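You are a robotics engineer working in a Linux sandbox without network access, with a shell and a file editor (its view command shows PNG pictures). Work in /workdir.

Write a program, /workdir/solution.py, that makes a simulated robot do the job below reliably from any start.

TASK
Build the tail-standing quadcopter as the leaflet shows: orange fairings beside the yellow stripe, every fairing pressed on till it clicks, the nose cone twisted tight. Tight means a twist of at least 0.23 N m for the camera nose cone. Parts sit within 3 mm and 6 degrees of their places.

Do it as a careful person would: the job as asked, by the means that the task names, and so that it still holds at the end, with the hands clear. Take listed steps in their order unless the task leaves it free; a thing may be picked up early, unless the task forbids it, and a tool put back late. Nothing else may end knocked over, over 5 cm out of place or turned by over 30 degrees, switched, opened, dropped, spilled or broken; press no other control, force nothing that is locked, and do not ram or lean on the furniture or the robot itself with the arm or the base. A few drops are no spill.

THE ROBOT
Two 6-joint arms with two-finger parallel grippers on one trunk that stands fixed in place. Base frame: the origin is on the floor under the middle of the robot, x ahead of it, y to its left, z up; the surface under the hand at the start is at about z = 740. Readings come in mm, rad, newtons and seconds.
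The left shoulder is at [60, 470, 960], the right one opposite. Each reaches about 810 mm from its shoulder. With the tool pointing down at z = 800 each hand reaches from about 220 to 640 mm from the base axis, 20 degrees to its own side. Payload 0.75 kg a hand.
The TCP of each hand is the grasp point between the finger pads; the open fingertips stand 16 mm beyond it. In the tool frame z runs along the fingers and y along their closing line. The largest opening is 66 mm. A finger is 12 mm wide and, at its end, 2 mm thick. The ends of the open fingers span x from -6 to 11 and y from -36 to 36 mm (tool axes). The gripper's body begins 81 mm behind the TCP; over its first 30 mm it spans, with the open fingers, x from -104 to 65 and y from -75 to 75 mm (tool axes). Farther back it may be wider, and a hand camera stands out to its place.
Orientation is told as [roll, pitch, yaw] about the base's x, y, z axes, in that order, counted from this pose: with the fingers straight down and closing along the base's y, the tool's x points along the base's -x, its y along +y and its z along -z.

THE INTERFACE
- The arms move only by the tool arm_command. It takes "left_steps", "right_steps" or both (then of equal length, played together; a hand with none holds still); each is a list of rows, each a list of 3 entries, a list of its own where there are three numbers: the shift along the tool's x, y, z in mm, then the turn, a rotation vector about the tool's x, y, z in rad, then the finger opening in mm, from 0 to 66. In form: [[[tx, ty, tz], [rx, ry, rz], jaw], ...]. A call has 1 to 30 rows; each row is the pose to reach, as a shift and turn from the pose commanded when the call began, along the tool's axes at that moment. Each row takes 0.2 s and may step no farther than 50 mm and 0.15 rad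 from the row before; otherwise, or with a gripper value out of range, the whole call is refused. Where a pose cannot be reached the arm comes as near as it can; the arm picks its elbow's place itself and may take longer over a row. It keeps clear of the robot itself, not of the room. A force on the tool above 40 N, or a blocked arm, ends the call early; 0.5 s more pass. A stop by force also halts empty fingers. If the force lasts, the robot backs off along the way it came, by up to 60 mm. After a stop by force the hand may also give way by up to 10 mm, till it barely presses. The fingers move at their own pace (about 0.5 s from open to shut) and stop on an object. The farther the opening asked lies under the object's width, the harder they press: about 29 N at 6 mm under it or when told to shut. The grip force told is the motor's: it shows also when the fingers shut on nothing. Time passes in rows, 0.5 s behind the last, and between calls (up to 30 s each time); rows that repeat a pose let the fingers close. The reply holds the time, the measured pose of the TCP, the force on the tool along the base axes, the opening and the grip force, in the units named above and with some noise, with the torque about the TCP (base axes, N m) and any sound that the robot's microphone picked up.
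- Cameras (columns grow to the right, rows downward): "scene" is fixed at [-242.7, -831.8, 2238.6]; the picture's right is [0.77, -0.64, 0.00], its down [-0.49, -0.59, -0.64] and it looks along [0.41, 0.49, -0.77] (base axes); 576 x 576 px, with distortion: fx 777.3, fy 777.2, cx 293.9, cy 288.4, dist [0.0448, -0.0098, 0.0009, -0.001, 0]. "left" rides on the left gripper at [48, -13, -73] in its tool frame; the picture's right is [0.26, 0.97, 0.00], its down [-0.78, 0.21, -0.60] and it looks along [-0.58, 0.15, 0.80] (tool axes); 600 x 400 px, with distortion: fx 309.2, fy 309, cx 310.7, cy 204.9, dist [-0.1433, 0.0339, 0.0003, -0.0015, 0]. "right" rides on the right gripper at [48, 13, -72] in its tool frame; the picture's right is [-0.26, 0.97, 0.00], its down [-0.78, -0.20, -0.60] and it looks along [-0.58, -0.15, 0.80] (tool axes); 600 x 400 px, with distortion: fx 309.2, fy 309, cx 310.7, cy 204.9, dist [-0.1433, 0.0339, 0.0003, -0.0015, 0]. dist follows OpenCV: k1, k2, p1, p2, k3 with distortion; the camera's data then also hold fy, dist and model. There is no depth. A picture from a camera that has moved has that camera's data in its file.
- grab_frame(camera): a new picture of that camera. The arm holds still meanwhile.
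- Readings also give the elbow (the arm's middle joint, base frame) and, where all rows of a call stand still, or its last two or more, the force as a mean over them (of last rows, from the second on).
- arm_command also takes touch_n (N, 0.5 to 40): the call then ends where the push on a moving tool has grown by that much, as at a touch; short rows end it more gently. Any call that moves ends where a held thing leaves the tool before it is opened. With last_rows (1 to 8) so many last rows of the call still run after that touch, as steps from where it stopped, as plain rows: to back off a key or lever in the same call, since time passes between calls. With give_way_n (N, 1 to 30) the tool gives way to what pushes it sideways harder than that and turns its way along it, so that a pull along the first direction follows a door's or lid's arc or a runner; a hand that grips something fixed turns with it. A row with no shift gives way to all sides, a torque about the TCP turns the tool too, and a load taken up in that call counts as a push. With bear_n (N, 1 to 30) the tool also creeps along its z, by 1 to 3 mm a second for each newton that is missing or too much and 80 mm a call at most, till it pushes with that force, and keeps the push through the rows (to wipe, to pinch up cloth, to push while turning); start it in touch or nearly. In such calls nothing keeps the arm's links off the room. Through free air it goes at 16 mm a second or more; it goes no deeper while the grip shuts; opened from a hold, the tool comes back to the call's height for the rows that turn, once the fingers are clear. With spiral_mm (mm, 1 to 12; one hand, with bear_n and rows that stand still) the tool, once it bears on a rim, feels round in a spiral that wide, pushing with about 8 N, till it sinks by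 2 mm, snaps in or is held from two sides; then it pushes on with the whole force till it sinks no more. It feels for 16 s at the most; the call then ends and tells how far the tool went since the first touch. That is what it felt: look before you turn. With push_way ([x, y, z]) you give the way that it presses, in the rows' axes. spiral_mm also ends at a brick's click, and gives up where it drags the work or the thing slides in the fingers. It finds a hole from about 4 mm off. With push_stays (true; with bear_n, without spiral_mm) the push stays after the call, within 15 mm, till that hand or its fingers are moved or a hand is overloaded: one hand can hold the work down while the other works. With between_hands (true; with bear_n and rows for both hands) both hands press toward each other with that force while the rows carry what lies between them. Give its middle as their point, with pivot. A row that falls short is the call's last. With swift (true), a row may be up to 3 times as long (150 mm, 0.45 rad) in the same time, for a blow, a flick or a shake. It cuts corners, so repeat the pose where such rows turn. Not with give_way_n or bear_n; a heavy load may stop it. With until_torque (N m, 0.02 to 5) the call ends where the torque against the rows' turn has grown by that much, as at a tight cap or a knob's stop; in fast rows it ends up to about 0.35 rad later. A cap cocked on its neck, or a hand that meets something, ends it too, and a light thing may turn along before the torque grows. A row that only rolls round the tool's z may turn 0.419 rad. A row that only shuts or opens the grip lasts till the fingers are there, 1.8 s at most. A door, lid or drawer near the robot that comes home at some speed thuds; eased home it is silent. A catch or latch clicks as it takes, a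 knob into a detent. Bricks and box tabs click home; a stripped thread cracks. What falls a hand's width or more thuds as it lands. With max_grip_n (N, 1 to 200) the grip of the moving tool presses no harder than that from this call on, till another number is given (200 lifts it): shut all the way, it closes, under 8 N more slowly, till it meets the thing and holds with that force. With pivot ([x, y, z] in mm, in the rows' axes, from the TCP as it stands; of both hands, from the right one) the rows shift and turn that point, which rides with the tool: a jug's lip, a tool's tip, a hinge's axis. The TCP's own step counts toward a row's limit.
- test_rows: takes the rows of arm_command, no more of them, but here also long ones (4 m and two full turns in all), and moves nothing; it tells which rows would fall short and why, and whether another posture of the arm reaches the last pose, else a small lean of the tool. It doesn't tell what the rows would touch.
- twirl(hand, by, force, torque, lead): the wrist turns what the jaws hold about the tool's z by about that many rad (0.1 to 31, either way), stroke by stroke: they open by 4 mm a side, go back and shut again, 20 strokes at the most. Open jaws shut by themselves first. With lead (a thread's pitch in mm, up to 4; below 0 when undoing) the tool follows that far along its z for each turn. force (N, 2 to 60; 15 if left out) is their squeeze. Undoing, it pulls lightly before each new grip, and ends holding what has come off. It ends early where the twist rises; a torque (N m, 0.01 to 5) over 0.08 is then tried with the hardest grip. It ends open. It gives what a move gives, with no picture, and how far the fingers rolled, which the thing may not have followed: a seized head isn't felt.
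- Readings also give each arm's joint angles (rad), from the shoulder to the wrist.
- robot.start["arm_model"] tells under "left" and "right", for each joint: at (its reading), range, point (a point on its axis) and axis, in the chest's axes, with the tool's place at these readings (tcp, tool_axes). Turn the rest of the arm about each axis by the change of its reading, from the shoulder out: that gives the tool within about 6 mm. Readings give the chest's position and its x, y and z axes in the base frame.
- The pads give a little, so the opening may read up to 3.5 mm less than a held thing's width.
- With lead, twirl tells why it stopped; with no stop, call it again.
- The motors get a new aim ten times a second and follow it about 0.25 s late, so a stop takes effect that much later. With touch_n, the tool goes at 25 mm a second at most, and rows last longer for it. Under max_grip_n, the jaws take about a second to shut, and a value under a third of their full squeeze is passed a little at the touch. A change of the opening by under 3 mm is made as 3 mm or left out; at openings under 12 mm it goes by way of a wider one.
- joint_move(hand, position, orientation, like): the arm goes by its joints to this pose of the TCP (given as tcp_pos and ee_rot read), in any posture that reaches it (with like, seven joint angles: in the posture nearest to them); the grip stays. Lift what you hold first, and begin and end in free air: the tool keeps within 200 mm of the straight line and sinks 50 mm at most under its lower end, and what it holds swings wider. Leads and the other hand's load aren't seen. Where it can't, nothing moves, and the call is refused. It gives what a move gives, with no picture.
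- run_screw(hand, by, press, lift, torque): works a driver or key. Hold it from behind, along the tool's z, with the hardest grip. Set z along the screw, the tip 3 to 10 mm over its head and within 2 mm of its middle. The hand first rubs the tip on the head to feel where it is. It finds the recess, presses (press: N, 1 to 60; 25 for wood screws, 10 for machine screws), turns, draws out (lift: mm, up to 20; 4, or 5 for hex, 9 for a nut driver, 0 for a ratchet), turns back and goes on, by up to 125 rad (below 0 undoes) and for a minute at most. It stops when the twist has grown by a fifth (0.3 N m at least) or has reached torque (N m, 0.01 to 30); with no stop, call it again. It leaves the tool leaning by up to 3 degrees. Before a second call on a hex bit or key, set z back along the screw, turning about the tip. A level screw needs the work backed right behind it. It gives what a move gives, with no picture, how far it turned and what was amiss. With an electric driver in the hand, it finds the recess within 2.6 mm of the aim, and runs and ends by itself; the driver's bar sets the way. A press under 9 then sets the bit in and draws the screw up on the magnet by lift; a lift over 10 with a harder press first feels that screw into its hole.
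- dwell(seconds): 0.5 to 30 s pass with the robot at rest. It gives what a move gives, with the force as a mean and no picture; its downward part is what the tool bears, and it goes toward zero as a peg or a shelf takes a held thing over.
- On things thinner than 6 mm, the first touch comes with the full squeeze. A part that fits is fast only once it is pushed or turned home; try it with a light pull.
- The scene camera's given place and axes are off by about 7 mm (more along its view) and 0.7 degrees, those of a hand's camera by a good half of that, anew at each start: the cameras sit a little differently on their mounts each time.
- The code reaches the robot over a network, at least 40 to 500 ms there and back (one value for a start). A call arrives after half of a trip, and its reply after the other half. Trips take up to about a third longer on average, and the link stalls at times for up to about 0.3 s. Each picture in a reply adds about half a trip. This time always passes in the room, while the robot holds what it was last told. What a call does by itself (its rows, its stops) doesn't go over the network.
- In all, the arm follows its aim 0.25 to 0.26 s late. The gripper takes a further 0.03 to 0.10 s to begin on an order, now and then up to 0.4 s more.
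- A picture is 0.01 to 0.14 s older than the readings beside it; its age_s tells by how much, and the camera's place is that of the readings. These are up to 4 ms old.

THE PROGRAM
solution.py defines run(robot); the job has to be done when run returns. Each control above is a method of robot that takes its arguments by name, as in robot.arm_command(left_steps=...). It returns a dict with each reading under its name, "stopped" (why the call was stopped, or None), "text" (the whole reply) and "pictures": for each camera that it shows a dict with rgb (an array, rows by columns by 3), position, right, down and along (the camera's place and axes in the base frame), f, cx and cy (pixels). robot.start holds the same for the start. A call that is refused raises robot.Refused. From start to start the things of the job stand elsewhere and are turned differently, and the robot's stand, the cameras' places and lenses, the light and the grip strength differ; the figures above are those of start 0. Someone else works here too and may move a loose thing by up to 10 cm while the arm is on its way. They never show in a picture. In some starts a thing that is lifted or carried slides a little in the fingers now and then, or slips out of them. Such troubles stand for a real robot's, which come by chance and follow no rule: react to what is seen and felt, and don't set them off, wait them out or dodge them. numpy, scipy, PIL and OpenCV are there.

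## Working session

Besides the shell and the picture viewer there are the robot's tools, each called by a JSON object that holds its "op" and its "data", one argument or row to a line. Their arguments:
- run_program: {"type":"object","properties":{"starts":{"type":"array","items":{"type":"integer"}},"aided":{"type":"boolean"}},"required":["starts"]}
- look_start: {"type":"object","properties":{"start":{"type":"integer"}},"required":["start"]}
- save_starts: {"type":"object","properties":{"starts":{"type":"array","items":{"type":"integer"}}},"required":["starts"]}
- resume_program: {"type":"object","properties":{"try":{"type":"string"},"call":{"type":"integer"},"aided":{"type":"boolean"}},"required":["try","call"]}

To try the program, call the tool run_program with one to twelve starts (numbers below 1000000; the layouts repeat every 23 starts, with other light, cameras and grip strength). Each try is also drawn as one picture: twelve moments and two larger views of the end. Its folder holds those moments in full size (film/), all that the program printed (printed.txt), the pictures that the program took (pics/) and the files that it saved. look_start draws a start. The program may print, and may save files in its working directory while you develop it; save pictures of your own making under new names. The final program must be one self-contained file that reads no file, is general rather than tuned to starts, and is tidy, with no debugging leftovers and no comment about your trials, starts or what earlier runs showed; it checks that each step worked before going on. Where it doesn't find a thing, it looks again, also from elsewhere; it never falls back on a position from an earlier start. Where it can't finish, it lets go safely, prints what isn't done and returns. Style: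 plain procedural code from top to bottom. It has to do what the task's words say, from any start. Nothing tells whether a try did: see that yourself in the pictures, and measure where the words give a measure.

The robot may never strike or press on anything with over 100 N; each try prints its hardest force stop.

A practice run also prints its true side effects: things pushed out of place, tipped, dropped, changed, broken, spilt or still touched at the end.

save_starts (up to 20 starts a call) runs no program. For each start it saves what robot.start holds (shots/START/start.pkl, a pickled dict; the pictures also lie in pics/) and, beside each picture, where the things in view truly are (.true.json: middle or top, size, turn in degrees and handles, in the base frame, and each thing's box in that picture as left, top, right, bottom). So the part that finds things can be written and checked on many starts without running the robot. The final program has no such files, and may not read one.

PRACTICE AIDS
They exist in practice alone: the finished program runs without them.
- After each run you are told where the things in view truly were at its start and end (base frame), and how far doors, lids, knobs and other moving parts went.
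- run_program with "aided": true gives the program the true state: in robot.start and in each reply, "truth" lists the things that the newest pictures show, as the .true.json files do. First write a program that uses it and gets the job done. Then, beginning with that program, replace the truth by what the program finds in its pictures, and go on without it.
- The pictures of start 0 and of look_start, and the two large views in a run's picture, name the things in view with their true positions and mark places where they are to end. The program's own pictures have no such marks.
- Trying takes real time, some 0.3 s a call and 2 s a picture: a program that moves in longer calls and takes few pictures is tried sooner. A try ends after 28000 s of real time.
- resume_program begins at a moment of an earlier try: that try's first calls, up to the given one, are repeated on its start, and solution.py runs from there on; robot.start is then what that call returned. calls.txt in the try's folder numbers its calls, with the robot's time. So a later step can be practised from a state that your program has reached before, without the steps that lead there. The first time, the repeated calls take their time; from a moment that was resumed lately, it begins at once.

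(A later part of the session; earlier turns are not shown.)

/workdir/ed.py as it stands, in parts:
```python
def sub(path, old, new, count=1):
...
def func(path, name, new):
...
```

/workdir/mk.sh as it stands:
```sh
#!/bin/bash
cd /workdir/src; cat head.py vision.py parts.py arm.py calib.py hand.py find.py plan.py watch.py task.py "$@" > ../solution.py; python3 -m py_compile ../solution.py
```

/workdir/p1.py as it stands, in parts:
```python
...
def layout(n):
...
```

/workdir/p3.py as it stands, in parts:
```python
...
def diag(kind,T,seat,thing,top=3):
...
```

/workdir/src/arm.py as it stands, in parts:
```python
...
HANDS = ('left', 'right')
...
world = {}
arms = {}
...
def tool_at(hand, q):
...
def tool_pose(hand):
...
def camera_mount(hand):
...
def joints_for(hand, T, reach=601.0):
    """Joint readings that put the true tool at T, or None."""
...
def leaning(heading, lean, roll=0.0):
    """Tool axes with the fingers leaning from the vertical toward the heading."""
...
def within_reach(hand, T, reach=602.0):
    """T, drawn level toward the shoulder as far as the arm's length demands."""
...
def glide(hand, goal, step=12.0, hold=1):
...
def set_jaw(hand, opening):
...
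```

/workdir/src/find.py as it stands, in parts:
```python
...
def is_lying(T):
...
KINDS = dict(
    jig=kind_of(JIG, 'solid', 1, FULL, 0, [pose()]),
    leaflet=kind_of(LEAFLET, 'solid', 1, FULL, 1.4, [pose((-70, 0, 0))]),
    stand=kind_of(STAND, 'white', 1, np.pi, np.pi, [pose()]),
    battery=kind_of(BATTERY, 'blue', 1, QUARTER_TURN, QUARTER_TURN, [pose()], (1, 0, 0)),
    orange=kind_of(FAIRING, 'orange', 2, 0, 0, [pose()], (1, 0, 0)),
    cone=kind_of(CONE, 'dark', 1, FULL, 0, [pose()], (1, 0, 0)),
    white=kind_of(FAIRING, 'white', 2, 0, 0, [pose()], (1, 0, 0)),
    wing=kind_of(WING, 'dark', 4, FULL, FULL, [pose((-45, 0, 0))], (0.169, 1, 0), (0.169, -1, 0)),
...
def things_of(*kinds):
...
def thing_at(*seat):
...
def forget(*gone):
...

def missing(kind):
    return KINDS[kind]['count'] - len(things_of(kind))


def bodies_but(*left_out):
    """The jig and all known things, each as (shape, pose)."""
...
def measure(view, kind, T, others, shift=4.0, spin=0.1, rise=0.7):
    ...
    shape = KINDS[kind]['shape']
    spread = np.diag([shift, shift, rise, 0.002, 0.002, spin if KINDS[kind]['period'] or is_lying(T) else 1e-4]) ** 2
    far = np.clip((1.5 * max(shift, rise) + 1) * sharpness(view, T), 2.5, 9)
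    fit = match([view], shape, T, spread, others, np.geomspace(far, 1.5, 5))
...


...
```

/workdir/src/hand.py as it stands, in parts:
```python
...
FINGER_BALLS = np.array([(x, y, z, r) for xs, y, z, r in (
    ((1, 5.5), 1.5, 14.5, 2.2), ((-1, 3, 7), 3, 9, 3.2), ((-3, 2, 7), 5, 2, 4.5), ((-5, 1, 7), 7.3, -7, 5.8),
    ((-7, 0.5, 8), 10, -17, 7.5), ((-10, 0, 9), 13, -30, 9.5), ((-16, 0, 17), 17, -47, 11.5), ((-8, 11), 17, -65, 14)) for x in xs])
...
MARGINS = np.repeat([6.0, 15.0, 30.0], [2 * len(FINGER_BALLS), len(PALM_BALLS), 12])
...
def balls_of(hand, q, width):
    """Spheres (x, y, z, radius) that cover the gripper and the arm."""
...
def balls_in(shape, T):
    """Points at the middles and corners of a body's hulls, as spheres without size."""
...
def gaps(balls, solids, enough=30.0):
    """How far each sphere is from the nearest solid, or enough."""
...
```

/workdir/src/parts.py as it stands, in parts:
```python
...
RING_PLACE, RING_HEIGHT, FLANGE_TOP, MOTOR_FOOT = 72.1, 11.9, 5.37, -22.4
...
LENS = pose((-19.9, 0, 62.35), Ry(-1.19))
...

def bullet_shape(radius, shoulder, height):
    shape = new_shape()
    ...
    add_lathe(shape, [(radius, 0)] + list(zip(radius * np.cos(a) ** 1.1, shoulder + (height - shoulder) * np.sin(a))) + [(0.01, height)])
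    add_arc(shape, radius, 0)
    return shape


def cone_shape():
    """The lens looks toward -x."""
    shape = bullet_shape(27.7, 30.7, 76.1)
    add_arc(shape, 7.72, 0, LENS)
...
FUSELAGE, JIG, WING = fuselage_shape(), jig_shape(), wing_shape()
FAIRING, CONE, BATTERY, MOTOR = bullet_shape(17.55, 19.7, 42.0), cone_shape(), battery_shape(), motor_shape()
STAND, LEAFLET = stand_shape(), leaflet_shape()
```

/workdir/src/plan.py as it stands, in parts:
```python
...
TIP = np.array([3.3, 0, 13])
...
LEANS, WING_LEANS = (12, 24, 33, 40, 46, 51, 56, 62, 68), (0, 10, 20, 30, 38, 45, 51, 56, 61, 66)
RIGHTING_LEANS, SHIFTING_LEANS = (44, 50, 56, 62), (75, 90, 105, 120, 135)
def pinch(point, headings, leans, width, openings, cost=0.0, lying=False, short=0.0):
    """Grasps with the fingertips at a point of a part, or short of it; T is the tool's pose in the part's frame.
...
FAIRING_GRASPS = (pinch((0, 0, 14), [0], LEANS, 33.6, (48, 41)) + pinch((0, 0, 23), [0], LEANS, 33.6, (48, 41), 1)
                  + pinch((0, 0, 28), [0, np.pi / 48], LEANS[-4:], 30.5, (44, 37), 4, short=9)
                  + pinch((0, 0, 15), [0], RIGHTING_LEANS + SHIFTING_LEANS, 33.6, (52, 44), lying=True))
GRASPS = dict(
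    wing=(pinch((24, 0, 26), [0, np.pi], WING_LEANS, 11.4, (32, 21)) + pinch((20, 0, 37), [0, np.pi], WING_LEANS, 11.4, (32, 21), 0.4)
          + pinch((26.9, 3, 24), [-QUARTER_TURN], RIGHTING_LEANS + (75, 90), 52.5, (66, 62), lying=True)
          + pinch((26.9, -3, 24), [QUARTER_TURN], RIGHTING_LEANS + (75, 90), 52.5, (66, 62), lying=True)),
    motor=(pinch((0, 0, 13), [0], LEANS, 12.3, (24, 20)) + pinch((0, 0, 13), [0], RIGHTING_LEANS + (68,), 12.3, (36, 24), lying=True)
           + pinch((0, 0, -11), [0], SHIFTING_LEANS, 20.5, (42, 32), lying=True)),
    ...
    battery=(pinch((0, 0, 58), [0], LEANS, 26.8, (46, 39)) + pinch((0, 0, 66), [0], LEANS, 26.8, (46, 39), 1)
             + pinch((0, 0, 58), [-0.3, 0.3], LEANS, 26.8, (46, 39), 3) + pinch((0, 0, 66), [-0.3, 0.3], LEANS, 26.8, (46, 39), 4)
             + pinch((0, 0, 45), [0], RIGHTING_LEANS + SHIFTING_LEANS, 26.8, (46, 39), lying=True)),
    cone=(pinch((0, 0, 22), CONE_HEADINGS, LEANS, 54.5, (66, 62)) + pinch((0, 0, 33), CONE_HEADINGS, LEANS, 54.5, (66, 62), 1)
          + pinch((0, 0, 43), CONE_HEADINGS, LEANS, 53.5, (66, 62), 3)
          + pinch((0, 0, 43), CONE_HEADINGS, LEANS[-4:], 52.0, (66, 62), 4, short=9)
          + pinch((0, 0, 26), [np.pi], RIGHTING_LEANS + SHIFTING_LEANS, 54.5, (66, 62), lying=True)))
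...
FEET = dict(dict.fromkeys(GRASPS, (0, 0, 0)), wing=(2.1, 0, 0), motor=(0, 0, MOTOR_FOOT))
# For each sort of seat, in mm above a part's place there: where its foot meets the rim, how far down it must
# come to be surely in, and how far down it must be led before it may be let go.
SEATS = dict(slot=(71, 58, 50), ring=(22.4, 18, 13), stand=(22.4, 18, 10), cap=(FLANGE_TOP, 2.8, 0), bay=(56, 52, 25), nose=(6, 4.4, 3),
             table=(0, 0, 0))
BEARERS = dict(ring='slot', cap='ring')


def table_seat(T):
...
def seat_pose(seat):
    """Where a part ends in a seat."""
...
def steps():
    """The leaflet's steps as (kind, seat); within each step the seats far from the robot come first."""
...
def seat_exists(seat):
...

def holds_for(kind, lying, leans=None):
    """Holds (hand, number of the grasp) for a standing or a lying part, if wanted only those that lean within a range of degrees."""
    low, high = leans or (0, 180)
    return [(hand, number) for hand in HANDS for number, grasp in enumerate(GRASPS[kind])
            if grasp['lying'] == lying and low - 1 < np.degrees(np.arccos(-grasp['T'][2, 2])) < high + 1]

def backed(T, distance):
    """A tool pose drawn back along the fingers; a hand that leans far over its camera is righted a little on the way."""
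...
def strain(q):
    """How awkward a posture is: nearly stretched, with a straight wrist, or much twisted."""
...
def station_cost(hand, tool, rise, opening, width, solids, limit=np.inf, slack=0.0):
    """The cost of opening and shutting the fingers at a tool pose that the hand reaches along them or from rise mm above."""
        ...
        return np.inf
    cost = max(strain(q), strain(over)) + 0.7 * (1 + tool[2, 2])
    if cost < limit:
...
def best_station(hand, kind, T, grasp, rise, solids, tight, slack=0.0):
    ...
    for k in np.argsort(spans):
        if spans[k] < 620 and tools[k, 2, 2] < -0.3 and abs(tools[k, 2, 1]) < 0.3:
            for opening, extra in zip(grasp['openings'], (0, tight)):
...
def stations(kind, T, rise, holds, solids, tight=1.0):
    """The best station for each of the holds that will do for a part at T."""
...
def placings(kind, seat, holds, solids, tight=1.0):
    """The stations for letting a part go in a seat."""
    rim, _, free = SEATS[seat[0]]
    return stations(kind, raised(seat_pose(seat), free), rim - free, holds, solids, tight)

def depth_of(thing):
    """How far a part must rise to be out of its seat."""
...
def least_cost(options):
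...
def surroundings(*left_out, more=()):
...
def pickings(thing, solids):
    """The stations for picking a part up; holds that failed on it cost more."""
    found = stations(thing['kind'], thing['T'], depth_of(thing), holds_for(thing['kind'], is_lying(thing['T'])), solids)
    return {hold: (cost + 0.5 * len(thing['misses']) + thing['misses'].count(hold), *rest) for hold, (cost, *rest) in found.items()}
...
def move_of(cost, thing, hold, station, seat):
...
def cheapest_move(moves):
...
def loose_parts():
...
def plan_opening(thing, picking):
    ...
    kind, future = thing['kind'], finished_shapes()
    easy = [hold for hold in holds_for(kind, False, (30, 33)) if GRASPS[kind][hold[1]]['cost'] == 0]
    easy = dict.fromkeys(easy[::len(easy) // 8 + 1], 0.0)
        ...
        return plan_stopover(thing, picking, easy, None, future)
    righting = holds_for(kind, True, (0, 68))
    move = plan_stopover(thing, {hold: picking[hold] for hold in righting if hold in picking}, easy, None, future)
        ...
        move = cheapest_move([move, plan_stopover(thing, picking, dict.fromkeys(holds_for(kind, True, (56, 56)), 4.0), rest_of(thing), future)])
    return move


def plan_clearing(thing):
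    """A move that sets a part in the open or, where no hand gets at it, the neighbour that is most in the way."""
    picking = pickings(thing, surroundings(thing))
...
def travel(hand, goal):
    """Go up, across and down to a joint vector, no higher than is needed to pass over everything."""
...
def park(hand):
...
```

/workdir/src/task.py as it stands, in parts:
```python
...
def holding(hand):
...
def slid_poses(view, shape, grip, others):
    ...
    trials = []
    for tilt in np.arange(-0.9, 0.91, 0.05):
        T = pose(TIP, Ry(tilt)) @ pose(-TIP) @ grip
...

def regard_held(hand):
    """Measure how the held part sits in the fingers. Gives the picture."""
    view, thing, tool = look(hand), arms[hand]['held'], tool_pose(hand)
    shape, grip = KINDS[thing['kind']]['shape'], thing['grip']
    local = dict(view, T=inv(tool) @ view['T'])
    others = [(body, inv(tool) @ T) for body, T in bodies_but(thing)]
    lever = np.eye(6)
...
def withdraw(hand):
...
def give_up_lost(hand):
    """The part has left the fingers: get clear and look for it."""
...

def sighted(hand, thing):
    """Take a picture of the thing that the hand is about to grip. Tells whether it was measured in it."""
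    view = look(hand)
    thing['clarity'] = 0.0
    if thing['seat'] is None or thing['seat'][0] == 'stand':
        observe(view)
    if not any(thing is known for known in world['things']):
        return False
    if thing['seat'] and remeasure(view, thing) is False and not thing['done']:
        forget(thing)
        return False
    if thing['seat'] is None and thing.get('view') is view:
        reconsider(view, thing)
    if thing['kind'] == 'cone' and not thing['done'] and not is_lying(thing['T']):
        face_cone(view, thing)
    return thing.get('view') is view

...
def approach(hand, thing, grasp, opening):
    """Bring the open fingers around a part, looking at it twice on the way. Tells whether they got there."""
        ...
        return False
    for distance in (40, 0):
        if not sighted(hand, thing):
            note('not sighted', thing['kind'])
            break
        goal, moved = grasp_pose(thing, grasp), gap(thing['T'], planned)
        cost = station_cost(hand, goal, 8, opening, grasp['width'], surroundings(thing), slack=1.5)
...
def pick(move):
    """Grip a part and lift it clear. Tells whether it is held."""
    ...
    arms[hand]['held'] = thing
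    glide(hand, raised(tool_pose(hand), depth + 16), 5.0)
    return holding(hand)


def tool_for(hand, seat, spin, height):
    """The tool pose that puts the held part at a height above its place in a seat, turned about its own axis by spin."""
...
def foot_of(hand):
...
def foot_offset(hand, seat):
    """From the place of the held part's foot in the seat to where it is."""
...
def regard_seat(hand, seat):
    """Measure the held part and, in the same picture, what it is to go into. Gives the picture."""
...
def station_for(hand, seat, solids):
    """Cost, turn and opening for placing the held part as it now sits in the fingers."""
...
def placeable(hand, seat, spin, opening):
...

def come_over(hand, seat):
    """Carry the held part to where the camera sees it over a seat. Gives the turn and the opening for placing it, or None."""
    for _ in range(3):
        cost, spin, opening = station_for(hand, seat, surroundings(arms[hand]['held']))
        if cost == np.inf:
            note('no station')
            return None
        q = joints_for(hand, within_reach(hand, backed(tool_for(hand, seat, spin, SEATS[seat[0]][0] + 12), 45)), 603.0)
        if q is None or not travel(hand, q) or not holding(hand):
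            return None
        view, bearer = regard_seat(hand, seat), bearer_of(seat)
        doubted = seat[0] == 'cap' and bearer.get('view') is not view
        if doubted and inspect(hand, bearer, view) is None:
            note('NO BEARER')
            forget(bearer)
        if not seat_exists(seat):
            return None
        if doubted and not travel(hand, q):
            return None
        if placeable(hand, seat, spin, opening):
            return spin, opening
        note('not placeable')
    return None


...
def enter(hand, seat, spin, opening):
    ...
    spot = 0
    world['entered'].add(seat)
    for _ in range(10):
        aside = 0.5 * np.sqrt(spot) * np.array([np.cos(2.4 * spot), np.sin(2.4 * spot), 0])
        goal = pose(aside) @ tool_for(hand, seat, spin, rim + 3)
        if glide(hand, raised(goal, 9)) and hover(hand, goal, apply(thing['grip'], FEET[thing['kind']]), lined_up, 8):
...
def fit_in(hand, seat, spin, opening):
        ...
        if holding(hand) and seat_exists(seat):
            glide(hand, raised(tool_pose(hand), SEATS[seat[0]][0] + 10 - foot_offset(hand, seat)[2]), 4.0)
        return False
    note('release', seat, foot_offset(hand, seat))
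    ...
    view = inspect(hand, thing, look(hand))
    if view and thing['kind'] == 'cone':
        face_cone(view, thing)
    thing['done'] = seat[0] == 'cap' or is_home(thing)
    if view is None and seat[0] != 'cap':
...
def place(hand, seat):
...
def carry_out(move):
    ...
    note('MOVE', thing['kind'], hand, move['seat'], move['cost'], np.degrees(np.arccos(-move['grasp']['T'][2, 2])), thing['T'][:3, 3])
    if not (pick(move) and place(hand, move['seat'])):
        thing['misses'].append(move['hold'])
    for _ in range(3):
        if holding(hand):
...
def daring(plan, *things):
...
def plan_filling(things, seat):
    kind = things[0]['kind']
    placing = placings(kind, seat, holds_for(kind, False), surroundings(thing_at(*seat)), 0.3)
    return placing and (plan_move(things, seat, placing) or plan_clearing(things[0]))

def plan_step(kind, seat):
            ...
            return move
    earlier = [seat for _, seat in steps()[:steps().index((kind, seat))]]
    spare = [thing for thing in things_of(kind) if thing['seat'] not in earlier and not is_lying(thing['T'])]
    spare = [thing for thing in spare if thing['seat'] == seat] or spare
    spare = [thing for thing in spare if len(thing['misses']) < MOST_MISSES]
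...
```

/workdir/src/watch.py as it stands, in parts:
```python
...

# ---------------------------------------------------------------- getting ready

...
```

View /workdir/v/a.png

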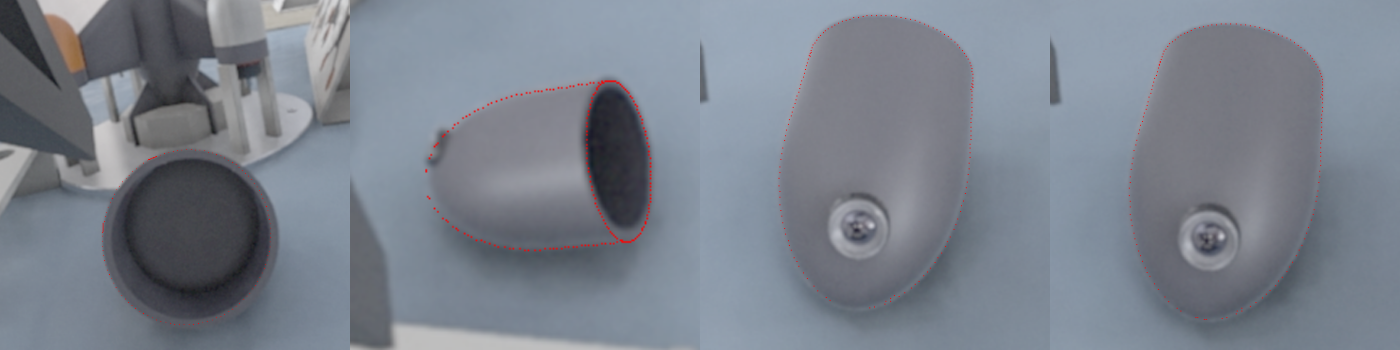

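```bash
cd /workdir && cp -r src src_034 && grep -n "def turned" -A6 src/vision.py && cat > /tmp/e.py <<'EOF'
from ed import *
import re
# ---- parts / find
sub('parts.py','''def bullet_shape(radius, shoulder, height):''','''def bullet_shape(radius, bore, shoulder, height):''')
sub('parts.py','''    add_arc(shape, radius, 0)
    return shape


def cone_shape''','''    add_arc(shape, radius, 0)
    add_arc(shape, bore, 0)
    return shape


def cone_shape''')
sub('parts.py','bullet_shape(27.7, 30.7, 76.1)','bullet_shape(27.7, 25.1, 30.7, 76.1)')
sub('parts.py','bullet_shape(17.55, 19.7, 42.0)','bullet_shape(17.55, 14.7, 19.7, 42.0)')
sub('find.py',"FULL, 0, [pose()], (1, 0, 0)),\n    white","FULL, 0, [pose()], (1, 0, -0.31)),\n    white")
sub('find.py','''    spread = np.diag([shift, shift, rise, 0.002, 0.002, spin if KINDS[kind]['period'] or is_lying(T) else 1e-4]) ** 2
''','''    rock = 0.04 if is_lying(T) else 0.002
    spread = np.diag([shift, shift, rise + 30 * (rock - 0.002), rock, rock, spin if KINDS[kind]['period'] or is_lying(T) else 1e-4]) ** 2
''')
# ---- plan
func('plan.py','pinch','''def pinch(point, headings, leans, width, openings, cost=0.0, use='standing', short=0.0):
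    """Grasps with the fingertips at a point of a part, or short of it; T is the tool's pose in the part's frame.

    width is what the jaws then read, and openings are the roomy and the tight one to come with."""
    angles = itertools.product(headings, np.radians(leans), (0, np.pi) if use == 'lying' else (0,))
    return [dict(T=pose(point - R @ (TIP + [0, 0, short]), R), point=np.array(point, float), width=width, openings=openings,
                 cost=cost, use=use) for R in itertools.starmap(leaning, angles)]


def nudges(radius, headings):
    """Tool poses with one wide open finger beside a round part and short of its middle, each with the sweep that shoves it on."""
    return [dict(grasp, T=grasp['T'] @ pose((0, side * (30.5 - 0.8 * radius), 0)), sweep=side * np.array([0, 21, 0]) + 8 * grasp['T'][:3, :3].T @ unit(grasp['T'][:3, 2] * [1, 1, 0]))
            for side in (-1, 1) for heading in headings
            for grasp in pinch(Rz(heading) @ [-0.6 * radius, 0, 14], [heading], LEANS[2:], 66, (66,), use='nudge')]
''')
s=open('src/plan.py').read()
s=s.replace("lying=True","use='lying'")
s=s.replace("""                  + pinch((0, 0, 28), [0, np.pi / 48], LEANS[-4:], 30.5, (44, 37), 4, short=9)
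""","""                  + nudges(17.55, [0])
""")
s=s.replace("""pinch((0, 0, 26), [np.pi], RIGHTING_LEANS + SHIFTING_LEANS, 54.5, (66, 62), use='lying')""","""pinch((0, 0, 26), [np.pi], RIGHTING_LEANS + (68,) + SHIFTING_LEANS, 54.5, (66, 62), use='lying')""")
s=s.replace("""# For each sort of seat, in mm above a part's place there: where its foot meets the rim, how far down it must
# come to be surely in, and how far down it must be led before it may be let go.
SEATS = dict(slot=(71, 58, 50), ring=(22.4, 18, 13), stand=(22.4, 18, 10), cap=(FLANGE_TOP, 2.8, 0), bay=(56, 52, 25), nose=(6, 4.4, 3),
             table=(0, 0, 0))
""","""# For each sort of seat, in mm above a part's place there: where its foot meets the rim, how far down it must
# come to be surely in, and how far down it must be led before it may be let go.
SEATS = dict(slot=(71, 58, 50), ring=(22.4, 18, 13), stand=(22.4, 18, 10), cap=(FLANGE_TOP, 2.8, 0), bay=(56, 52, 25), nose=(6, 4.4, 3),
             table=(0, 0, 0))
# And the height at which it may be moved sideways over the seat and what stands up from that.
CLEAR_HEIGHTS = dict(slot=83, ring=40, stand=40, cap=27, bay=68, nose=34, table=15)
""")
s=s.replace("def holds_for(kind, lying, leans=None):","def holds_for(kind, use, leans=None):")
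s=s.replace('"""Holds (hand, number of the grasp) for a standing or a lying part, if wanted only those that lean within a range of degrees."""','"""Holds (hand, number of the grasp) of one use, if wanted only those that lean within a range of degrees."""')
s=s.replace("grasp['lying'] == lying and","grasp['use'] == use and")
s=s.replace("holds_for(thing['kind'], is_lying(thing['T']))","holds_for(thing['kind'], 'lying' if is_lying(thing['T']) else 'standing')")
s=s.replace("holds_for(kind, False,","holds_for(kind, 'standing',").replace("holds_for(kind, True,","holds_for(kind, 'lying',")
s=s.replace('''def plan_clearing(thing):
    """A move that sets a part in the open or, where no hand gets at it, the neighbour that is most in the way."""''','''def plan_nudge(thing):
    """A move that shoves a standing part, which no hand gets around, to where one does."""
    kind, solids, moves = thing['kind'], surroundings(thing), []
    for hold, station in stations(kind, thing['T'], 0, holds_for(kind, 'nudge'), solids).items():
        move = move_of(station[0], thing, hold, station, None)
        tool = thing['T'] @ move['grasp']['T']
        shift = tool[:3, :3] @ move['grasp']['sweep']
        shoved = dict(thing, T=pose(0.75 * shift) @ thing['T'])
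        move['cost'] += station_cost(hold[0], pose(shift) @ tool, 0, 66, 66, solids) + least_cost(pickings(shoved, solids))
        if move['cost'] < np.inf and gaps(balls_in(KINDS[kind]['shape'], shoved['T']), solids).min() > 0:
            moves.append(move)
    return cheapest_move(moves)


def plan_clearing(thing):
    """A move that sets a part in the open or, where no hand gets at it, the neighbour that is most in the way."""''')
s=s.replace('''                    return move
    return moves[0]
''','''                    return move
    return moves[0] if picking or thing['seat'] or is_lying(thing['T']) else plan_nudge(thing)
''')
open('src/plan.py','w').write(s)
# ---- task
sub('task.py',"np.arange(-0.9, 0.91, 0.05)","np.arange(-1.5, 1.51, 0.05)")
func('task.py','sighted','''def sighted(hand, thing):
    """Take a picture of the thing that the hand is about to grip. Tells whether it was measured in it."""
    view = look(hand)
    thing['clarity'] = 0.0
    if thing['seat'] is None or thing['seat'][0] == 'stand':
        observe(view)
    if thing['seat'] and remeasure(view, thing) is False and not thing['done']:
        forget(thing)
    if not is_known(thing) or thing.get('view') is not view:
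        return False
    if thing['seat'] is None:
        reconsider(view, thing)
    if thing['kind'] == 'cone' and not thing['done'] and not is_lying(thing['T']):
        face_cone(view, thing)
    return True
''')
sub('task.py','''    for distance in (40, 0):
        if not sighted(hand, thing):
            note('not sighted', thing['kind'])
            break
''','''    for distance in (40, 0):
        if not (sighted(hand, thing) or (distance == 0 and is_known(thing))):
            note('not sighted', thing['kind'])
            break
''')
sub('find.py','''def missing(kind):''','''def is_known(thing):
    return any(thing is known for known in world['things'])


def missing(kind):''')
sub('task.py','''    glide(hand, raised(tool_pose(hand), depth + 16), 5.0)
    return holding(hand)
''','''    glide(hand, raised(tool_pose(hand), depth + 22), 5.0)
    if holding(hand):
        regard_held(hand)
    return holding(hand)


def nudge(move):
    """Shove a part sideways with one finger, and look where it has got to."""
    hand, thing = move['hand'], move['thing']
    if approach(hand, thing, move['grasp'], 66):
        shift = tool_pose(hand)[:3, :3] @ move['grasp']['sweep']
        glide(hand, pose(shift) @ tool_pose(hand), 3.0)
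        thing.update(T=pose(0.75 * shift) @ thing['T'], clarity=0.0)
        withdraw(hand)
        observe(look(hand))
''')
func('task.py','come_over','''def come_over(hand, seat):
    """Carry the held part to where the camera sees it over a seat. Gives the turn and the opening for placing it, or None."""
    for _ in range(3):
        cost, spin, opening = station_for(hand, seat, surroundings(arms[hand]['held']))
        if cost == np.inf:
            note('no station')
            return None
        q = joints_for(hand, within_reach(hand, backed(tool_for(hand, seat, spin, CLEAR_HEIGHTS[seat[0]]), 42)), 603.0)
        if q is None or not travel(hand, q) or not holding(hand):
            return None
        regard_seat(hand, seat)
        if not seat_exists(seat):
            return None
        if placeable(hand, seat, spin, opening):
            return spin, opening
        note('not placeable')
    return None


def rise_clear(hand, seat):
    """Lift the held part straight up, as far as it is lower than where it may be moved sideways over a seat."""
    lack = CLEAR_HEIGHTS[seat[0]] - foot_offset(hand, seat)[2]
    return lack < 0 or glide(hand, raised(tool_pose(hand), lack), 4.0)
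''')
sub('task.py','''    world['entered'].add(seat)
    for _ in range(10):''','''    world['entered'].add(seat)
    if not (rise_clear(hand, seat) and glide(hand, tool_for(hand, seat, spin, CLEAR_HEIGHTS[seat[0]]))):
        return False
    for _ in range(10):''')
sub('task.py','''        regard_held(hand)


def lead_down''','''        regard_held(hand)
    wing = thing_at('slot', k)
    wing['T'] = turned(wing['T'], bearing(apply(inv(wing['T']), foot_of(hand))))


def lead_down''')
sub('task.py','''            glide(hand, raised(tool_pose(hand), SEATS[seat[0]][0] + 10 - foot_offset(hand, seat)[2]), 4.0)
''','''            rise_clear(hand, seat)
''')
sub('task.py','''    if view and thing['kind'] == 'cone':
        face_cone(view, thing)
''','''    if view and thing['kind'] == 'cone':
        find_lens(view, thing)
''')
sub('watch.py','''# ---------------------------------------------------------------- getting ready''','''def find_lens(view, cone):
    """Look at the seated cone from further sides till its lens is seen face on."""
    if face_cone(view, cone):
        return
    found = outlooks(apply(cone['T'], middle_of(CONE)), 190.0, HANDS, CONE, cone['T'], bodies_but(cone))
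    for _ in range(min(3, len(found))):
        lens = cone['T'] @ LENS
        facing = [unit((tool_at(hand, q) @ camera_mount(hand) - lens)[:3, 3]) @ lens[:3, 2] for hand, q in found]
        view = look_from(*found.pop(np.argmax(np.minimum(facing, 0.85))))
        if view and remeasure(view, cone) and face_cone(view, cone):
            return


# ---------------------------------------------------------------- getting ready''')
sub('task.py','''    if not (pick(move) and place(hand, move['seat'])):
        thing['misses'].append(move['hold'])
''','''    if move['seat'] is None:
        nudge(move)
    if move['seat'] is None or not (pick(move) and place(hand, move['seat'])):
        thing['misses'].append(move['hold'])
''')
sub('task.py','''    placing = placings(kind, seat, holds_for(kind, False), surroundings(thing_at(*seat)), 0.3)
''','''    firm = [hold for hold in holds_for(kind, 'standing') if GRASPS[kind][hold[1]]['cost'] < 3]
    placing = placings(kind, seat, firm, surroundings(thing_at(*seat)), 0.3)
''')
sub('task.py','''    earlier = [seat for _, seat in steps()[:steps().index((kind, seat))]]
    spare = [thing for thing in things_of(kind) if thing['seat'] not in earlier and not is_lying(thing['T'])]
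''','''    spare = [thing for thing in things_of(kind) if not thing['done'] and not is_lying(thing['T'])]
''')
EOF
python3 /tmp/e.py && ./mk.sh dbg.py full.py && python3 lint.py | grep -v "unused local"; cat p1.py; grep -n "lying" src/*.py | grep -v "is_lying" | grep -v "^src/e" | cut -c1-150
```

```text
52:def turned(T, angle, point=(0, 0, 0)):
53-    """T turned about the vertical through a point of its own."""
54-    place = apply(T, point)
55-    return pose(place, Rz(angle)) @ pose(-place) @ T
56-
57-
58-def bearing(vector):
unused: ['D', 'checkpoint', 'finger_shape', 'os', 'restore', 'run', 'sys', 'tag', 'truth', 'wrap']
from tr import *
NM={'wing':'wing','camera nose cone':'cone','blue battery':'battery','white fairing':'white','orange fairing':'orange','motor stand':'stand','wing motor':'motor'}
use(load('020_start24')[0]); world.update(ready=True,stripe=0.0,slack=0.0)
for h in HANDS: arms[h]['errors'][:]=0; arms[h]['errors'][6]=-float(os.environ.get('B',0))
LEAF={0:(682,56,-2),2:(764,35,3),4:(689,181,11),6:(680,215,-9),8:(660,130,11),9:(739,98,9),11:(691,130,17),13:(744,263,-6),15:(688,98,-1),16:(660,181,-4),18:(647,80,1),19:(690,48,14),22:(739,230,12),1:(714,100,16),3:(705,-46,3),5:(717,168,-4),7:(715,92,6),10:(687,197,2),12:(655,120,5),14:(703,69,15),17:(682,64,15),20:(766,169,3),21:(711,227,-13)}
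def layout(n):
    world['things']=[]; M=[]
    for x in truth_of(n):
        if x['name']=='striped fuselage': world['jig']=world['fuselage']=true_pose(x)
        elif x['name']=='wing motor': M.append(true_pose(x)[:3,3])
        elif x['name'] in NM: add_thing(NM[x['name']],true_pose(x))
    if not things_of('stand'):
        add_thing('stand',pose(np.mean(M,0)-[0,0,38],Rz(bearing(M[0]-M[-1]))) if len(M)>1 else pose((400,-240,740),Rz(1.5)))
    for k in range(4): add_thing('motor',seat_pose(('stand',k)),('stand',k))
    if n in LEAF: add_thing('leaflet',pose((*LEAF[n][:2],740),Rz(D(LEAF[n][2]))))
def show(m): return '%s%.0f:%.1f'%(m['hand'][0],np.degrees(np.arccos(-m['grasp']['T'][2,2])),m['cost'])+('S%.1f'%world['slack'] if world['slack'] else '')
def fake(m):
    t=m['thing']; t['T']=seat_pose(m['seat']); t['seat']=None if m['seat'][0]=='table' else m['seat']; t['done']=True if t['seat'] else False
if __name__=='__main__':
  for n in map(int,sys.argv[1:]):
    layout(n); out=[]; t0=time.time()
    for k in range(6):
        world['slack']=0; t=shut_in_part()
        if t is None: break
        m=daring(plan_clearing,t)
        if m is None: out.append('STUCK '+t['kind']); break
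        out.append('[%s: %s %s %s]'%(t['kind'],m['thing']['kind'],show(m),fmt(m['seat'][1]))); fake(m)
    for kind,seat in steps():
        s=''
        for k in range(4):
            if thing_at(*seat): break
            m=plan_step(kind,seat)
            if not m:
                s+='FAIL' if missing(kind)==0 else 'none'; T=[t for t in things_of(kind) if not t['done']]
                t=T[0] if T else add_thing(kind,pose()); t.update(seat=seat,T=seat_pose(seat),done=True); break
            s+=show(m)+' '; fake(m)
        c=[float(x.split(':')[1].split('S')[0]) for x in s.split() if ':' in x]
        if 'FAIL' in s or 'S' in s or 'none' in s or len(c)>2 or len(c)>1 and kind not in('wing','white') or c and max(c)>(4.6 if len(c)>1 else 2.8) or os.environ.get('V'): out.append(kind[0]+str(seat[1])+' '+s.strip())
    print(n,'%.0fs'%(time.time()-t0),'|'.join(out),flush=True)
src/plan.py:15:    angles = itertools.product(headings, np.radians(leans), (0, np.pi) if use == 'lying' else (0,))
src/plan.py:30:                  + pinch((0, 0, 15), [0], RIGHTING_LEANS + SHIFTING_LEANS, 33.6, (52, 44), use='lying'))
src/plan.py:33:          + pinch((26.9, 3, 24), [-QUARTER_TURN], RIGHTING_LEANS + (75, 90), 52.5, (66, 62), use='lying')
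src/plan.py:34:          + pinch((26.9, -3, 24), [QUARTER_TURN], RIGHTING_LEANS + (75, 90), 52.5, (66, 62), use='lying')),
src/plan.py:35:    motor=(pinch((0, 0, 13), [0], LEANS, 12.3, (24, 20)) + pinch((0, 0, 13), [0], RIGHTING_LEANS + (68,), 12.3, (36, 24), use='lying')
src/plan.py:36:           + pinch((0, 0, -11), [0], SHIFTING_LEANS, 20.5, (42, 32), use='lying')),
src/plan.py:41:             + pinch((0, 0, 45), [0], RIGHTING_LEANS + SHIFTING_LEANS, 26.8, (46, 39), use='lying')),
src/plan.py:45:          + pinch((0, 0, 26), [np.pi], RIGHTING_LEANS + (68,) + SHIFTING_LEANS, 54.5, (66, 62), use='lying')))
src/plan.py:278:    righting = holds_for(kind, 'lying', (0, 68))
src/plan.py:281:        move = cheapest_move([move, plan_stopover(thing, picking, dict.fromkeys(holds_for(kind, 'lying', (56, 56)), 4.0), rest_of(thin
```

```bash
cd /workdir && cat > /tmp/e.py <<'EOF'
from ed import *
sub('plan.py','''    rim, _, free = SEATS[seat[0]]
    return stations(kind, raised(seat_pose(seat), free), rim - free, holds, solids, tight)''','''    free = SEATS[seat[0]][2]
    return stations(kind, raised(seat_pose(seat), free), CLEAR_HEIGHTS[seat[0]] - 10 - free, holds, solids, tight)''')
s=open('p1.py').read()
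s=s.replace("""    t=m['thing']; t['T']=seat_pose""","""    t=m['thing']
    if m['seat'] is None:
        t['T']=pose(0.75*(t['T']@m['grasp']['T'])[:3,:3]@m['grasp']['sweep'])@t['T']; return
    t['T']=seat_pose""").replace("fmt(m['seat'][1])))","fmt(m['seat'][1]) if m['seat'] else 'NUDGE'+fmt((m['thing']['T']@m['grasp']['T'])[:3,:3]@m['grasp']['sweep'])))")
open('p1.py','w').write(s)
EOF
python3 /tmp/e.py; (B=5 python3 p1.py 15 12 16 17 > /tmp/a.txt 2>&1 &  B=-5 python3 p1.py 15 3 21 2 > /tmp/b.txt 2>&1; wait); cat /tmp/a.txt /tmp/b.txt | cut -c1-420
```

```text
15 47s [white: battery r24:0.2 295,60,30,z1.0]|[orange: white r33:0.4 570,-480,0,z1.0]|STUCK orange|o2 FAIL
12 34s [cone: battery r33:0.3 295,60,30,z1.0]|w0 r51:3.2|c0 r56:7.2 r33:0.2
16 30s c0 r51:12.0 r33:0.2
17 23s [white: white r24:2.8 295,-60,0,z1.0]|w3 l20:5.6 l61:3.0|m0 r33:2.9|w0 l62:4.4
15 42s [white: battery r24:0.3 295,0,30,z1.0]|[orange: white r33:0.4 295,180,0,z1.0]|STUCK orange|o2 FAIL
3 25s w3 l61:3.4|w0 r12:6.1 l62:3.6
21 29s b0 r51:9.5 r33:0.3
2 25s o2 r40:6.2
```

```bash
cd /workdir && cat > q3.py <<'EOF'
from p1 import *
layout(15); t=min(things_of('orange'),key=lambda t:np.linalg.norm(t['T'][:2,3]-[640,-50]))
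forget(*[u for u in world['things'] if u is not t and u['kind'] not in('leaflet',)])
S=surroundings(t); nf=2*len(FINGER_BALLS); r=17.55
for fs,z in ((0.6,14),(0.75,14),(0.85,12),(0.6,24)):
  fl=np.sqrt(1-fs*fs); print(fs,z)
  for h in range(16,90,8):
    res=[]
    for lean in range(33,70,4):
        g=pinch((-fs*r,0,z),[0],[lean],66,(66,))[0]; T=pose(t['T'][:3,3],Rz(D(h)))@g['T']@pose((0,-(30.5-fl*r),0)); q=joints_for('right',T,602)
        if q is None: continue
        b=balls_of('right',q,66); G=np.minimum(gaps(b,S),b[:,2]-b[:,3]-world['jig'][2,3]+0.2*MARGINS)
        res.append((G[:nf].min(),G[nf:].min(),lean,strain(q)))
    if res: print('   ',h,'f %.1f p %.1f lean %d s %.1f'%max(res,key=lambda r:min(r[0],r[1]/2.5)),end='')
  print()
for dx,dy in ((10,0),(15,0),(20,0),(10,-10),(15,-10),(15,-15),(20,-15),(0,-20),(10,-20),(20,10)):
    print(dx,dy,round(least_cost(pickings(dict(t,T=pose((dx,dy,0))@t['T']),S)),1),end=' | ')
EOF
python3 q3.py
```

```text
0.6 14
    16 f 0.7 p -2.2 lean 33 s 0.3    24 f -2.9 p 4.9 lean 57 s 3.2    32 f -6.7 p 5.7 lean 41 s 0.4    40 f -7.3 p 6.5 lean 61 s 5.8    48 f -9.8 p 8.1 lean 41 s 0.0    56 f -8.1 p -8.4 lean 69 s 1.6    64 f -3.7 p -1.0 lean 65 s 0.5
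0.75 14
    16 f -1.2 p -3.4 lean 57 s 1.2    24 f -4.7 p 3.7 lean 53 s 2.7    32 f -7.9 p 10.7 lean 37 s 0.0    40 f -7.6 p -8.4 lean 69 s 5.2    48 f -9.3 p 10.6 lean 41 s 0.0    56 f -5.8 p -8.4 lean 69 s 1.6    64 f -0.6 p -1.0 lean 65 s 0.5
0.85 12
    16 f -2.9 p -1.3 lean 53 s 1.0    24 f -6.5 p 8.7 lean 37 s 0.0    32 f -8.0 p 5.2 lean 57 s 8.3    40 f -9.3 p 8.2 lean 45 s 1.4    48 f -8.4 p 8.7 lean 37 s 0.0    56 f -3.4 p -10.4 lean 69 s 1.6    64 f 1.2 p 4.5 lean 61 s 0.2
0.6 24
    16 f 0.7 p -2.2 lean 33 s 0.2    24 f -2.9 p 6.6 lean 57 s 3.1    32 f -6.7 p 15.7 lean 41 s 0.3    40 f -7.3 p 13.7 lean 61 s 5.8    48 f -8.7 p 16.5 lean 61 s 2.5    56 f -7.8 p 16.5 lean 61 s 0.8    64 f -2.8 p 1.6 lean 69 s 0.8
10 0 inf | 15 0 inf | 20 0 inf | 10 -10 4.4 | 15 -10 2.6 | 15 -15 0.7 | 20 -15 1.3 | 0 -20 1.2 | 10 -20 0.7 | 20 10 inf | 
```

```bash
cd /workdir && cat > q3.py <<'EOF'
from p1 import *
layout(15); t=min(things_of('orange'),key=lambda t:np.linalg.norm(t['T'][:2,3]-[640,-50]))
forget(*[u for u in world['things'] if u is not t and u['kind'] not in('leaflet',)])
arms['right']['errors'][6]=-5
S=surroundings(); nf=2*len(FINGER_BALLS); r=17.55
for d in (-30,-50,-70,-90):
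  for z in (16,26):
    res=[]; P=t['T'][:3,3]+Rz(D(d))@[-(r+4 if z<20 else r+3.3),0,z]
    for h,lean,roll,side in itertools.product(range(0,80,8),range(30,66,5),range(-60,61,15),(-1,1)):
        R=leaning(D(h),D(lean),D(roll)); T=pose(P-R@(TIP+[0,side*34,2]),R); q=joints_for('right',T,602)
        if q is None: continue
        b=balls_of('right',q,66); G=np.minimum(gaps(b,S),b[:,2]-b[:,3]-world['jig'][2,3]+0.2*MARGINS)
        res.append((G[:nf].min(),G[nf:].min(),h,lean,roll,side,strain(q)))
    res.sort(key=lambda r:-min(r[0],r[1]/2.5))
    print(d,z,*['f %.1f p %.1f h%d l%d r%d s%d st%.1f |'%x for x in res[:3]])
EOF
python3 q3.py
```

```text
-30 16 f 0.8 p -1.7 h8 l30 r15 s1 st0.5 | f -1.1 p -1.7 h16 l35 r-15 s1 st0.2 | f -0.5 p -2.8 h16 l35 r0 s1 st0.0 |
-30 26 f 0.7 p 4.0 h8 l30 r30 s1 st0.1 | f -0.4 p 2.5 h64 l60 r0 s-1 st0.6 | f 1.0 p -1.0 h8 l30 r15 s1 st0.5 |
-50 16 f 0.1 p 3.3 h24 l35 r15 s1 st0.0 | f -0.3 p 5.0 h24 l60 r-15 s1 st2.9 | f -0.1 p -0.9 h24 l65 r-15 s1 st3.1 |
-50 26 f 1.2 p 7.0 h16 l30 r30 s1 st0.4 | f 1.3 p 1.8 h16 l35 r30 s1 st0.0 | f 0.4 p 1.5 h16 l30 r45 s1 st0.1 |
-70 16 f 0.8 p 2.5 h24 l40 r15 s1 st0.0 | f 0.7 p 2.7 h24 l40 r0 s1 st0.0 | f 0.6 p 1.7 h24 l45 r-15 s1 st0.3 |
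-70 26 f 1.8 p 5.0 h16 l35 r30 s1 st0.0 | f 2.0 p 4.5 h24 l35 r30 s1 st0.0 | f 1.3 p 5.4 h24 l35 r15 s1 st0.2 |
-90 16 f 2.4 p 0.8 h16 l40 r15 s1 st0.0 | f -0.2 p 2.7 h24 l45 r0 s1 st0.3 | f -0.4 p -1.4 h24 l40 r0 s1 st0.2 |
-90 26 f 2.1 p 3.1 h16 l40 r30 s1 st0.0 | f 2.6 p 1.8 h24 l35 r30 s1 st0.2 | f 2.5 p 1.1 h16 l40 r15 s1 st0.0 |
```

```bash
cd /workdir && cat > q3.py <<'EOF'
from p1 import *
layout(15); t=min(things_of('orange'),key=lambda t:np.linalg.norm(t['T'][:2,3]-[640,-50]))
forget(*[u for u in world['things'] if u is not t and u['kind'] not in('leaflet',)])
S=surroundings(t); nf=2*len(FINGER_BALLS); r=17.55
for B in (-5,5,10):
  arms['right']['errors'][6]=-B
  for z in (18,24):
   for roll in (0,15,25,35):
    res=[]; P=t['T'][:3,3]+[0,0,z]
    for h,lean in itertools.product(np.arange(0,80,3.75),range(27,66,3)):
        R=leaning(D(h),D(lean),D(roll)); T=pose(P-R@TIP,R); q=joints_for('right',T,603)
        if q is None: continue
        b=balls_of('right',q,40); G=np.minimum(gaps(b,S),b[:,2]-b[:,3]-world['jig'][2,3]+0.2*MARGINS)
        res.append((G[:nf].min(),G[nf:].min(),h,lean,np.degrees(np.arcsin(R[2,1])),strain(q)))
    res.sort(key=lambda r:-min(r[0],r[1]/2.5))
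    print(B,z,roll,*['f %.1f p %.1f h%d l%d tilt%d st%.1f |'%x for x in res[:2]])
EOF
python3 q3.py
```

```text
-5 18 0 f -1.9 p -2.7 h30 l39 tilt0 st0.0 | f -2.0 p -2.4 h30 l51 tilt0 st3.0 |
-5 18 15 f -0.7 p -1.3 h26 l36 tilt8 st0.1 | f 4.8 p -2.6 h18 l36 tilt8 st0.4 |
-5 18 25 f 4.7 p 1.9 h18 l39 tilt15 st0.0 | f 0.5 p 0.7 h33 l36 tilt14 st0.0 |
-5 18 35 f 1.2 p 2.5 h18 l42 tilt22 st0.0 | f 1.9 p 2.1 h22 l42 tilt22 st0.1 |
-5 24 0 f -1.9 p -2.7 h30 l39 tilt0 st0.0 | f -2.0 p -2.4 h30 l51 tilt0 st2.9 |
-5 24 15 f 0.3 p 0.0 h30 l36 tilt8 st0.0 | f -0.3 p 3.5 h33 l33 tilt8 st0.6 |
-5 24 25 f 3.8 p 4.5 h26 l36 tilt14 st0.1 | f 2.5 p 4.5 h30 l36 tilt14 st0.0 |
-5 24 35 f 2.8 p 5.7 h37 l33 tilt18 st0.6 | f 2.8 p 3.9 h33 l33 tilt18 st0.6 |
5 18 0 f -1.9 p -2.7 h30 l39 tilt0 st0.0 | f -2.0 p -2.4 h30 l51 tilt0 st2.7 |
5 18 15 f -0.7 p -4.9 h22 l39 tilt9 st0.2 | f -2.0 p -3.6 h26 l39 tilt9 st0.1 |
5 18 25 f 0.7 p -0.4 h15 l42 tilt16 st0.1 | f -0.0 p -0.8 h26 l39 tilt15 st0.1 |
5 18 35 f 1.2 p 2.5 h18 l42 tilt22 st0.0 | f 1.9 p 2.1 h22 l42 tilt22 st0.0 |
5 24 0 f -1.9 p -2.7 h30 l39 tilt0 st0.0 | f -2.0 p -2.4 h30 l51 tilt0 st2.6 |
5 24 15 f 1.0 p -3.6 h26 l39 tilt9 st0.1 | f -1.5 p -1.8 h30 l39 tilt9 st0.0 |
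5 24 25 f 1.0 p 4.4 h33 l36 tilt14 st0.5 | f 4.7 p 1.9 h18 l39 tilt15 st0.3 |
5 24 35 f 1.4 p 6.1 h33 l36 tilt19 st0.5 | f 1.4 p 3.3 h37 l36 tilt19 st0.5 |
10 18 0 f -1.9 p -2.7 h30 l39 tilt0 st0.2 | f -2.0 p -2.4 h30 l51 tilt0 st2.5 |
10 18 15 f -2.0 p -2.6 h30 l48 tilt11 st1.4 | f -1.1 p -5.8 h26 l42 tilt9 st0.0 |
10 18 25 f -0.3 p -1.2 h22 l42 tilt16 st0.0 | f -0.6 p -1.2 h30 l39 tilt15 st0.2 |
10 18 35 f 1.2 p 2.5 h18 l42 tilt22 st0.1 | f 1.9 p 2.1 h22 l42 tilt22 st0.0 |
10 24 0 f -1.9 p -2.7 h30 l39 tilt0 st0.2 | f -2.0 p -2.4 h30 l51 tilt0 st2.4 |
10 24 15 f 1.0 p -3.6 h26 l39 tilt9 st0.3 | f -1.5 p -1.8 h30 l39 tilt9 st0.2 |
10 24 25 f 2.5 p 1.6 h30 l39 tilt15 st0.2 | f 0.2 p 3.7 h33 l39 tilt15 st0.1 |
10 24 35 f 4.6 p 3.1 h22 l45 tilt23 st0.2 | f 1.9 p 2.9 h30 l45 tilt23 st0.5 |
```

```bash
cd /workdir && cat > /tmp/e.py <<'EOF'
from ed import *
func('plan.py','nudges','')
func('plan.py','plan_nudge','')
func('task.py','nudge','')
func('plan.py','pinch','''def pinch(point, headings, leans, width, openings, cost=0.0, use='standing', short=0.0, rolls=(0,)):
    """Grasps with the fingertips at a point of a part, or short of it; T is the tool's pose in the part's frame.

    width is what the jaws then read, and openings are the roomy and the tight one to come with.
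    A grasp is of use for a 'standing' or a 'lying' part, or is a 'makeshift' that only gets a standing one into the open."""
    angles = itertools.product(headings, np.radians(leans), np.radians((0, 180) if use == 'lying' else rolls))
    return [dict(T=pose(point - R @ (TIP + [0, 0, short]), R), point=np.array(point, float), width=width, openings=openings,
                 cost=cost, use=use) for R in itertools.starmap(leaning, angles)]
''')
sub('plan.py','''                  + nudges(17.55, [0])
''','''                  + pinch((0, 0, 24), [0, np.pi / 48], range(33, 46, 3), 33.6, (46, 40), 3, 'makeshift', rolls=(-35, -25, 25, 35))
''')
sub('plan.py',"""[-0.3, 0.3], LEANS, 26.8, (46, 39), 3) + pinch((0, 0, 66), [-0.3, 0.3], LEANS, 26.8, (46, 39), 4)
""","""[-0.3, 0.3], LEANS, 26.8, (46, 39), 3, 'makeshift')
             + pinch((0, 0, 66), [-0.3, 0.3], LEANS, 26.8, (46, 39), 4, 'makeshift')
""")
sub('plan.py',"53.5, (66, 62), 3)","53.5, (66, 62), 3, 'makeshift')")
sub('plan.py',"52.0, (66, 62), 4, short=9)","52.0, (66, 62), 5, 'makeshift', short=7)")
sub('plan.py',"""    return moves[0] if picking or thing['seat'] or is_lying(thing['T']) else plan_nudge(thing)""","    return moves[0]")
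sub('plan.py',"""    found = stations(thing['kind'], thing['T'], depth_of(thing), holds_for(thing['kind'], 'lying' if is_lying(thing['T']) else 'standing'), solids)
""","""    kind, found = thing['kind'], {}
    for use in ('lying',) if is_lying(thing['T']) else ('standing', 'makeshift'):
        if least_cost(found) > 3:
            found.update(stations(kind, thing['T'], depth_of(thing), holds_for(kind, use), solids))
""")
sub('plan.py',"abs(tools[k, 2, 1]) < 0.3:","abs(tools[k, 2, 1]) < 0.42:")
sub('plan.py',"+ 0.7 * (1 + tool[2, 2])","+ 0.7 * (1 + tool[2, 2]) + 6 * tool[2, 1] ** 2")
sub('task.py','''    if move['seat'] is None:
        nudge(move)
    if move['seat'] is None or not (pick(move) and place(hand, move['seat'])):
''','''    if not (pick(move) and place(hand, move['seat'])):
''')
sub('task.py','''    firm = [hold for hold in holds_for(kind, 'standing') if GRASPS[kind][hold[1]]['cost'] < 3]
    placing = placings(kind, seat, firm, surroundings(thing_at(*seat)), 0.3)
''','''    placing = placings(kind, seat, holds_for(kind, 'standing'), surroundings(thing_at(*seat)), 0.3)
''')
EOF
python3 /tmp/e.py; ./mk.sh dbg.py full.py && python3 lint.py | grep -v "unused local"; (B=9 python3 p1.py 15 12 16 17 > /tmp/a.txt 2>&1 &  B=-5 python3 p1.py 15 3 21 12 > /tmp/b.txt 2>&1; wait); cat /tmp/a.txt /tmp/b.txt | cut -c1-420
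```

```text
unused: ['D', 'checkpoint', 'finger_shape', 'os', 'restore', 'run', 'sys', 'tag', 'truth', 'wrap']
15 38s [white: battery r24:0.3 295,-60,0,z1.0]|[orange: white r33:0.3 295,120,0,z1.0]|[orange: orange r39:11.7S2.4 570,-480,0,z1.0]
12 31s [cone: battery r33:0.3 295,60,30,z1.0]|w0 r51:3.1|c0 r56:8.0 r33:0.2
16 27s c0 r56:15.4 r33:0.2
17 23s [white: white r24:3.1 295,-60,0,z1.0]|w3 l20:6.0 l61:3.4|m0 r33:2.9|w0 l62:4.5
15 42s [orange: orange r33:11.7 295,-60,0,z1.0]|[white: battery r24:0.2 295,60,30,z1.0]|w0 r33:5.4 l46:1.7
3 24s w3 l61:3.4|w0 r12:6.1 l62:3.6
21 29s b0 r51:9.5 r33:0.3
12 21s c0 r62:3.5
```

```bash
cd /workdir && cat > src/e40.py <<'EOF'

class Late(Exception): pass
_play = play
def play(*a, **k):
    if world['reply']['clock'] > CAP: raise Late
    return _play(*a, **k)
CAP = 1500
@guarded
def run(robot):
    try:
        if not get_ready(Spy(robot)): return print('not ready')
        stage()
        rng = np.random.default_rng(int(abs(robot.start['right_tcp_pos'][0] * 10)))
        for kind in rng.permutation(['wing', 'white', 'battery', 'cone', 'motor']):
            kind = str(kind)
            moves = [move_of(p[h][0], t, h, p[h], None) for t in things_of(kind) if not is_lying(t['T']) for p in [pickings(t, surroundings(t))] for h in p]
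            move = cheapest_move(moves)
            if not move or not pick(move):
                print(kind, 'no pick'); continue
            hand = move['hand']; T = tool_pose(hand)
            goal = raised(T, rng.uniform(30, 90))
            if kind == 'motor': goal = pose((-70, 0, 0)) @ goal
            goal = pose(goal[:3, 3], turn(rng.uniform(0.5, 0.7) * np.array([0, 1, 0]) @ T[:3, :3].T * rng.choice([-1, 1]))) @ pose(-goal[:3, 3]) @ goal
            glide(hand, raised(T, 40)); glide(hand, within_reach(hand, goal))
            note('DROP', kind, foot_of(hand)); set_jaw(hand, 66); set_jaw(hand, 0); t0 = world['reply']['clock']
            give_up_lost(hand); stage()
            res = [kind, 'missing' if missing(kind) else '', '%ds' % (world['reply']['clock'] - t0)]
            for _ in range(5):
                lying = [t for t in loose_parts() if is_lying(t['T']) and len(t['misses']) < 4]
                move = lying and daring(plan_clearing, lying[0])
                if not move:
                    res.append('NOPLAN' if lying else ''); break
                res.append(lying[0]['kind'][0] + '%.0f' % move['cost']); carry_out(move); stage()
            res.append('left %s' % [t['kind'] for t in loose_parts() if is_lying(t['T'])]); print(*res, '%ds' % (world['reply']['clock'] - t0))
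        park('left'); park('right')
    except Late: print('late')
EOF
./mk.sh dbg.py e40.py
```

```text
(no output)
```

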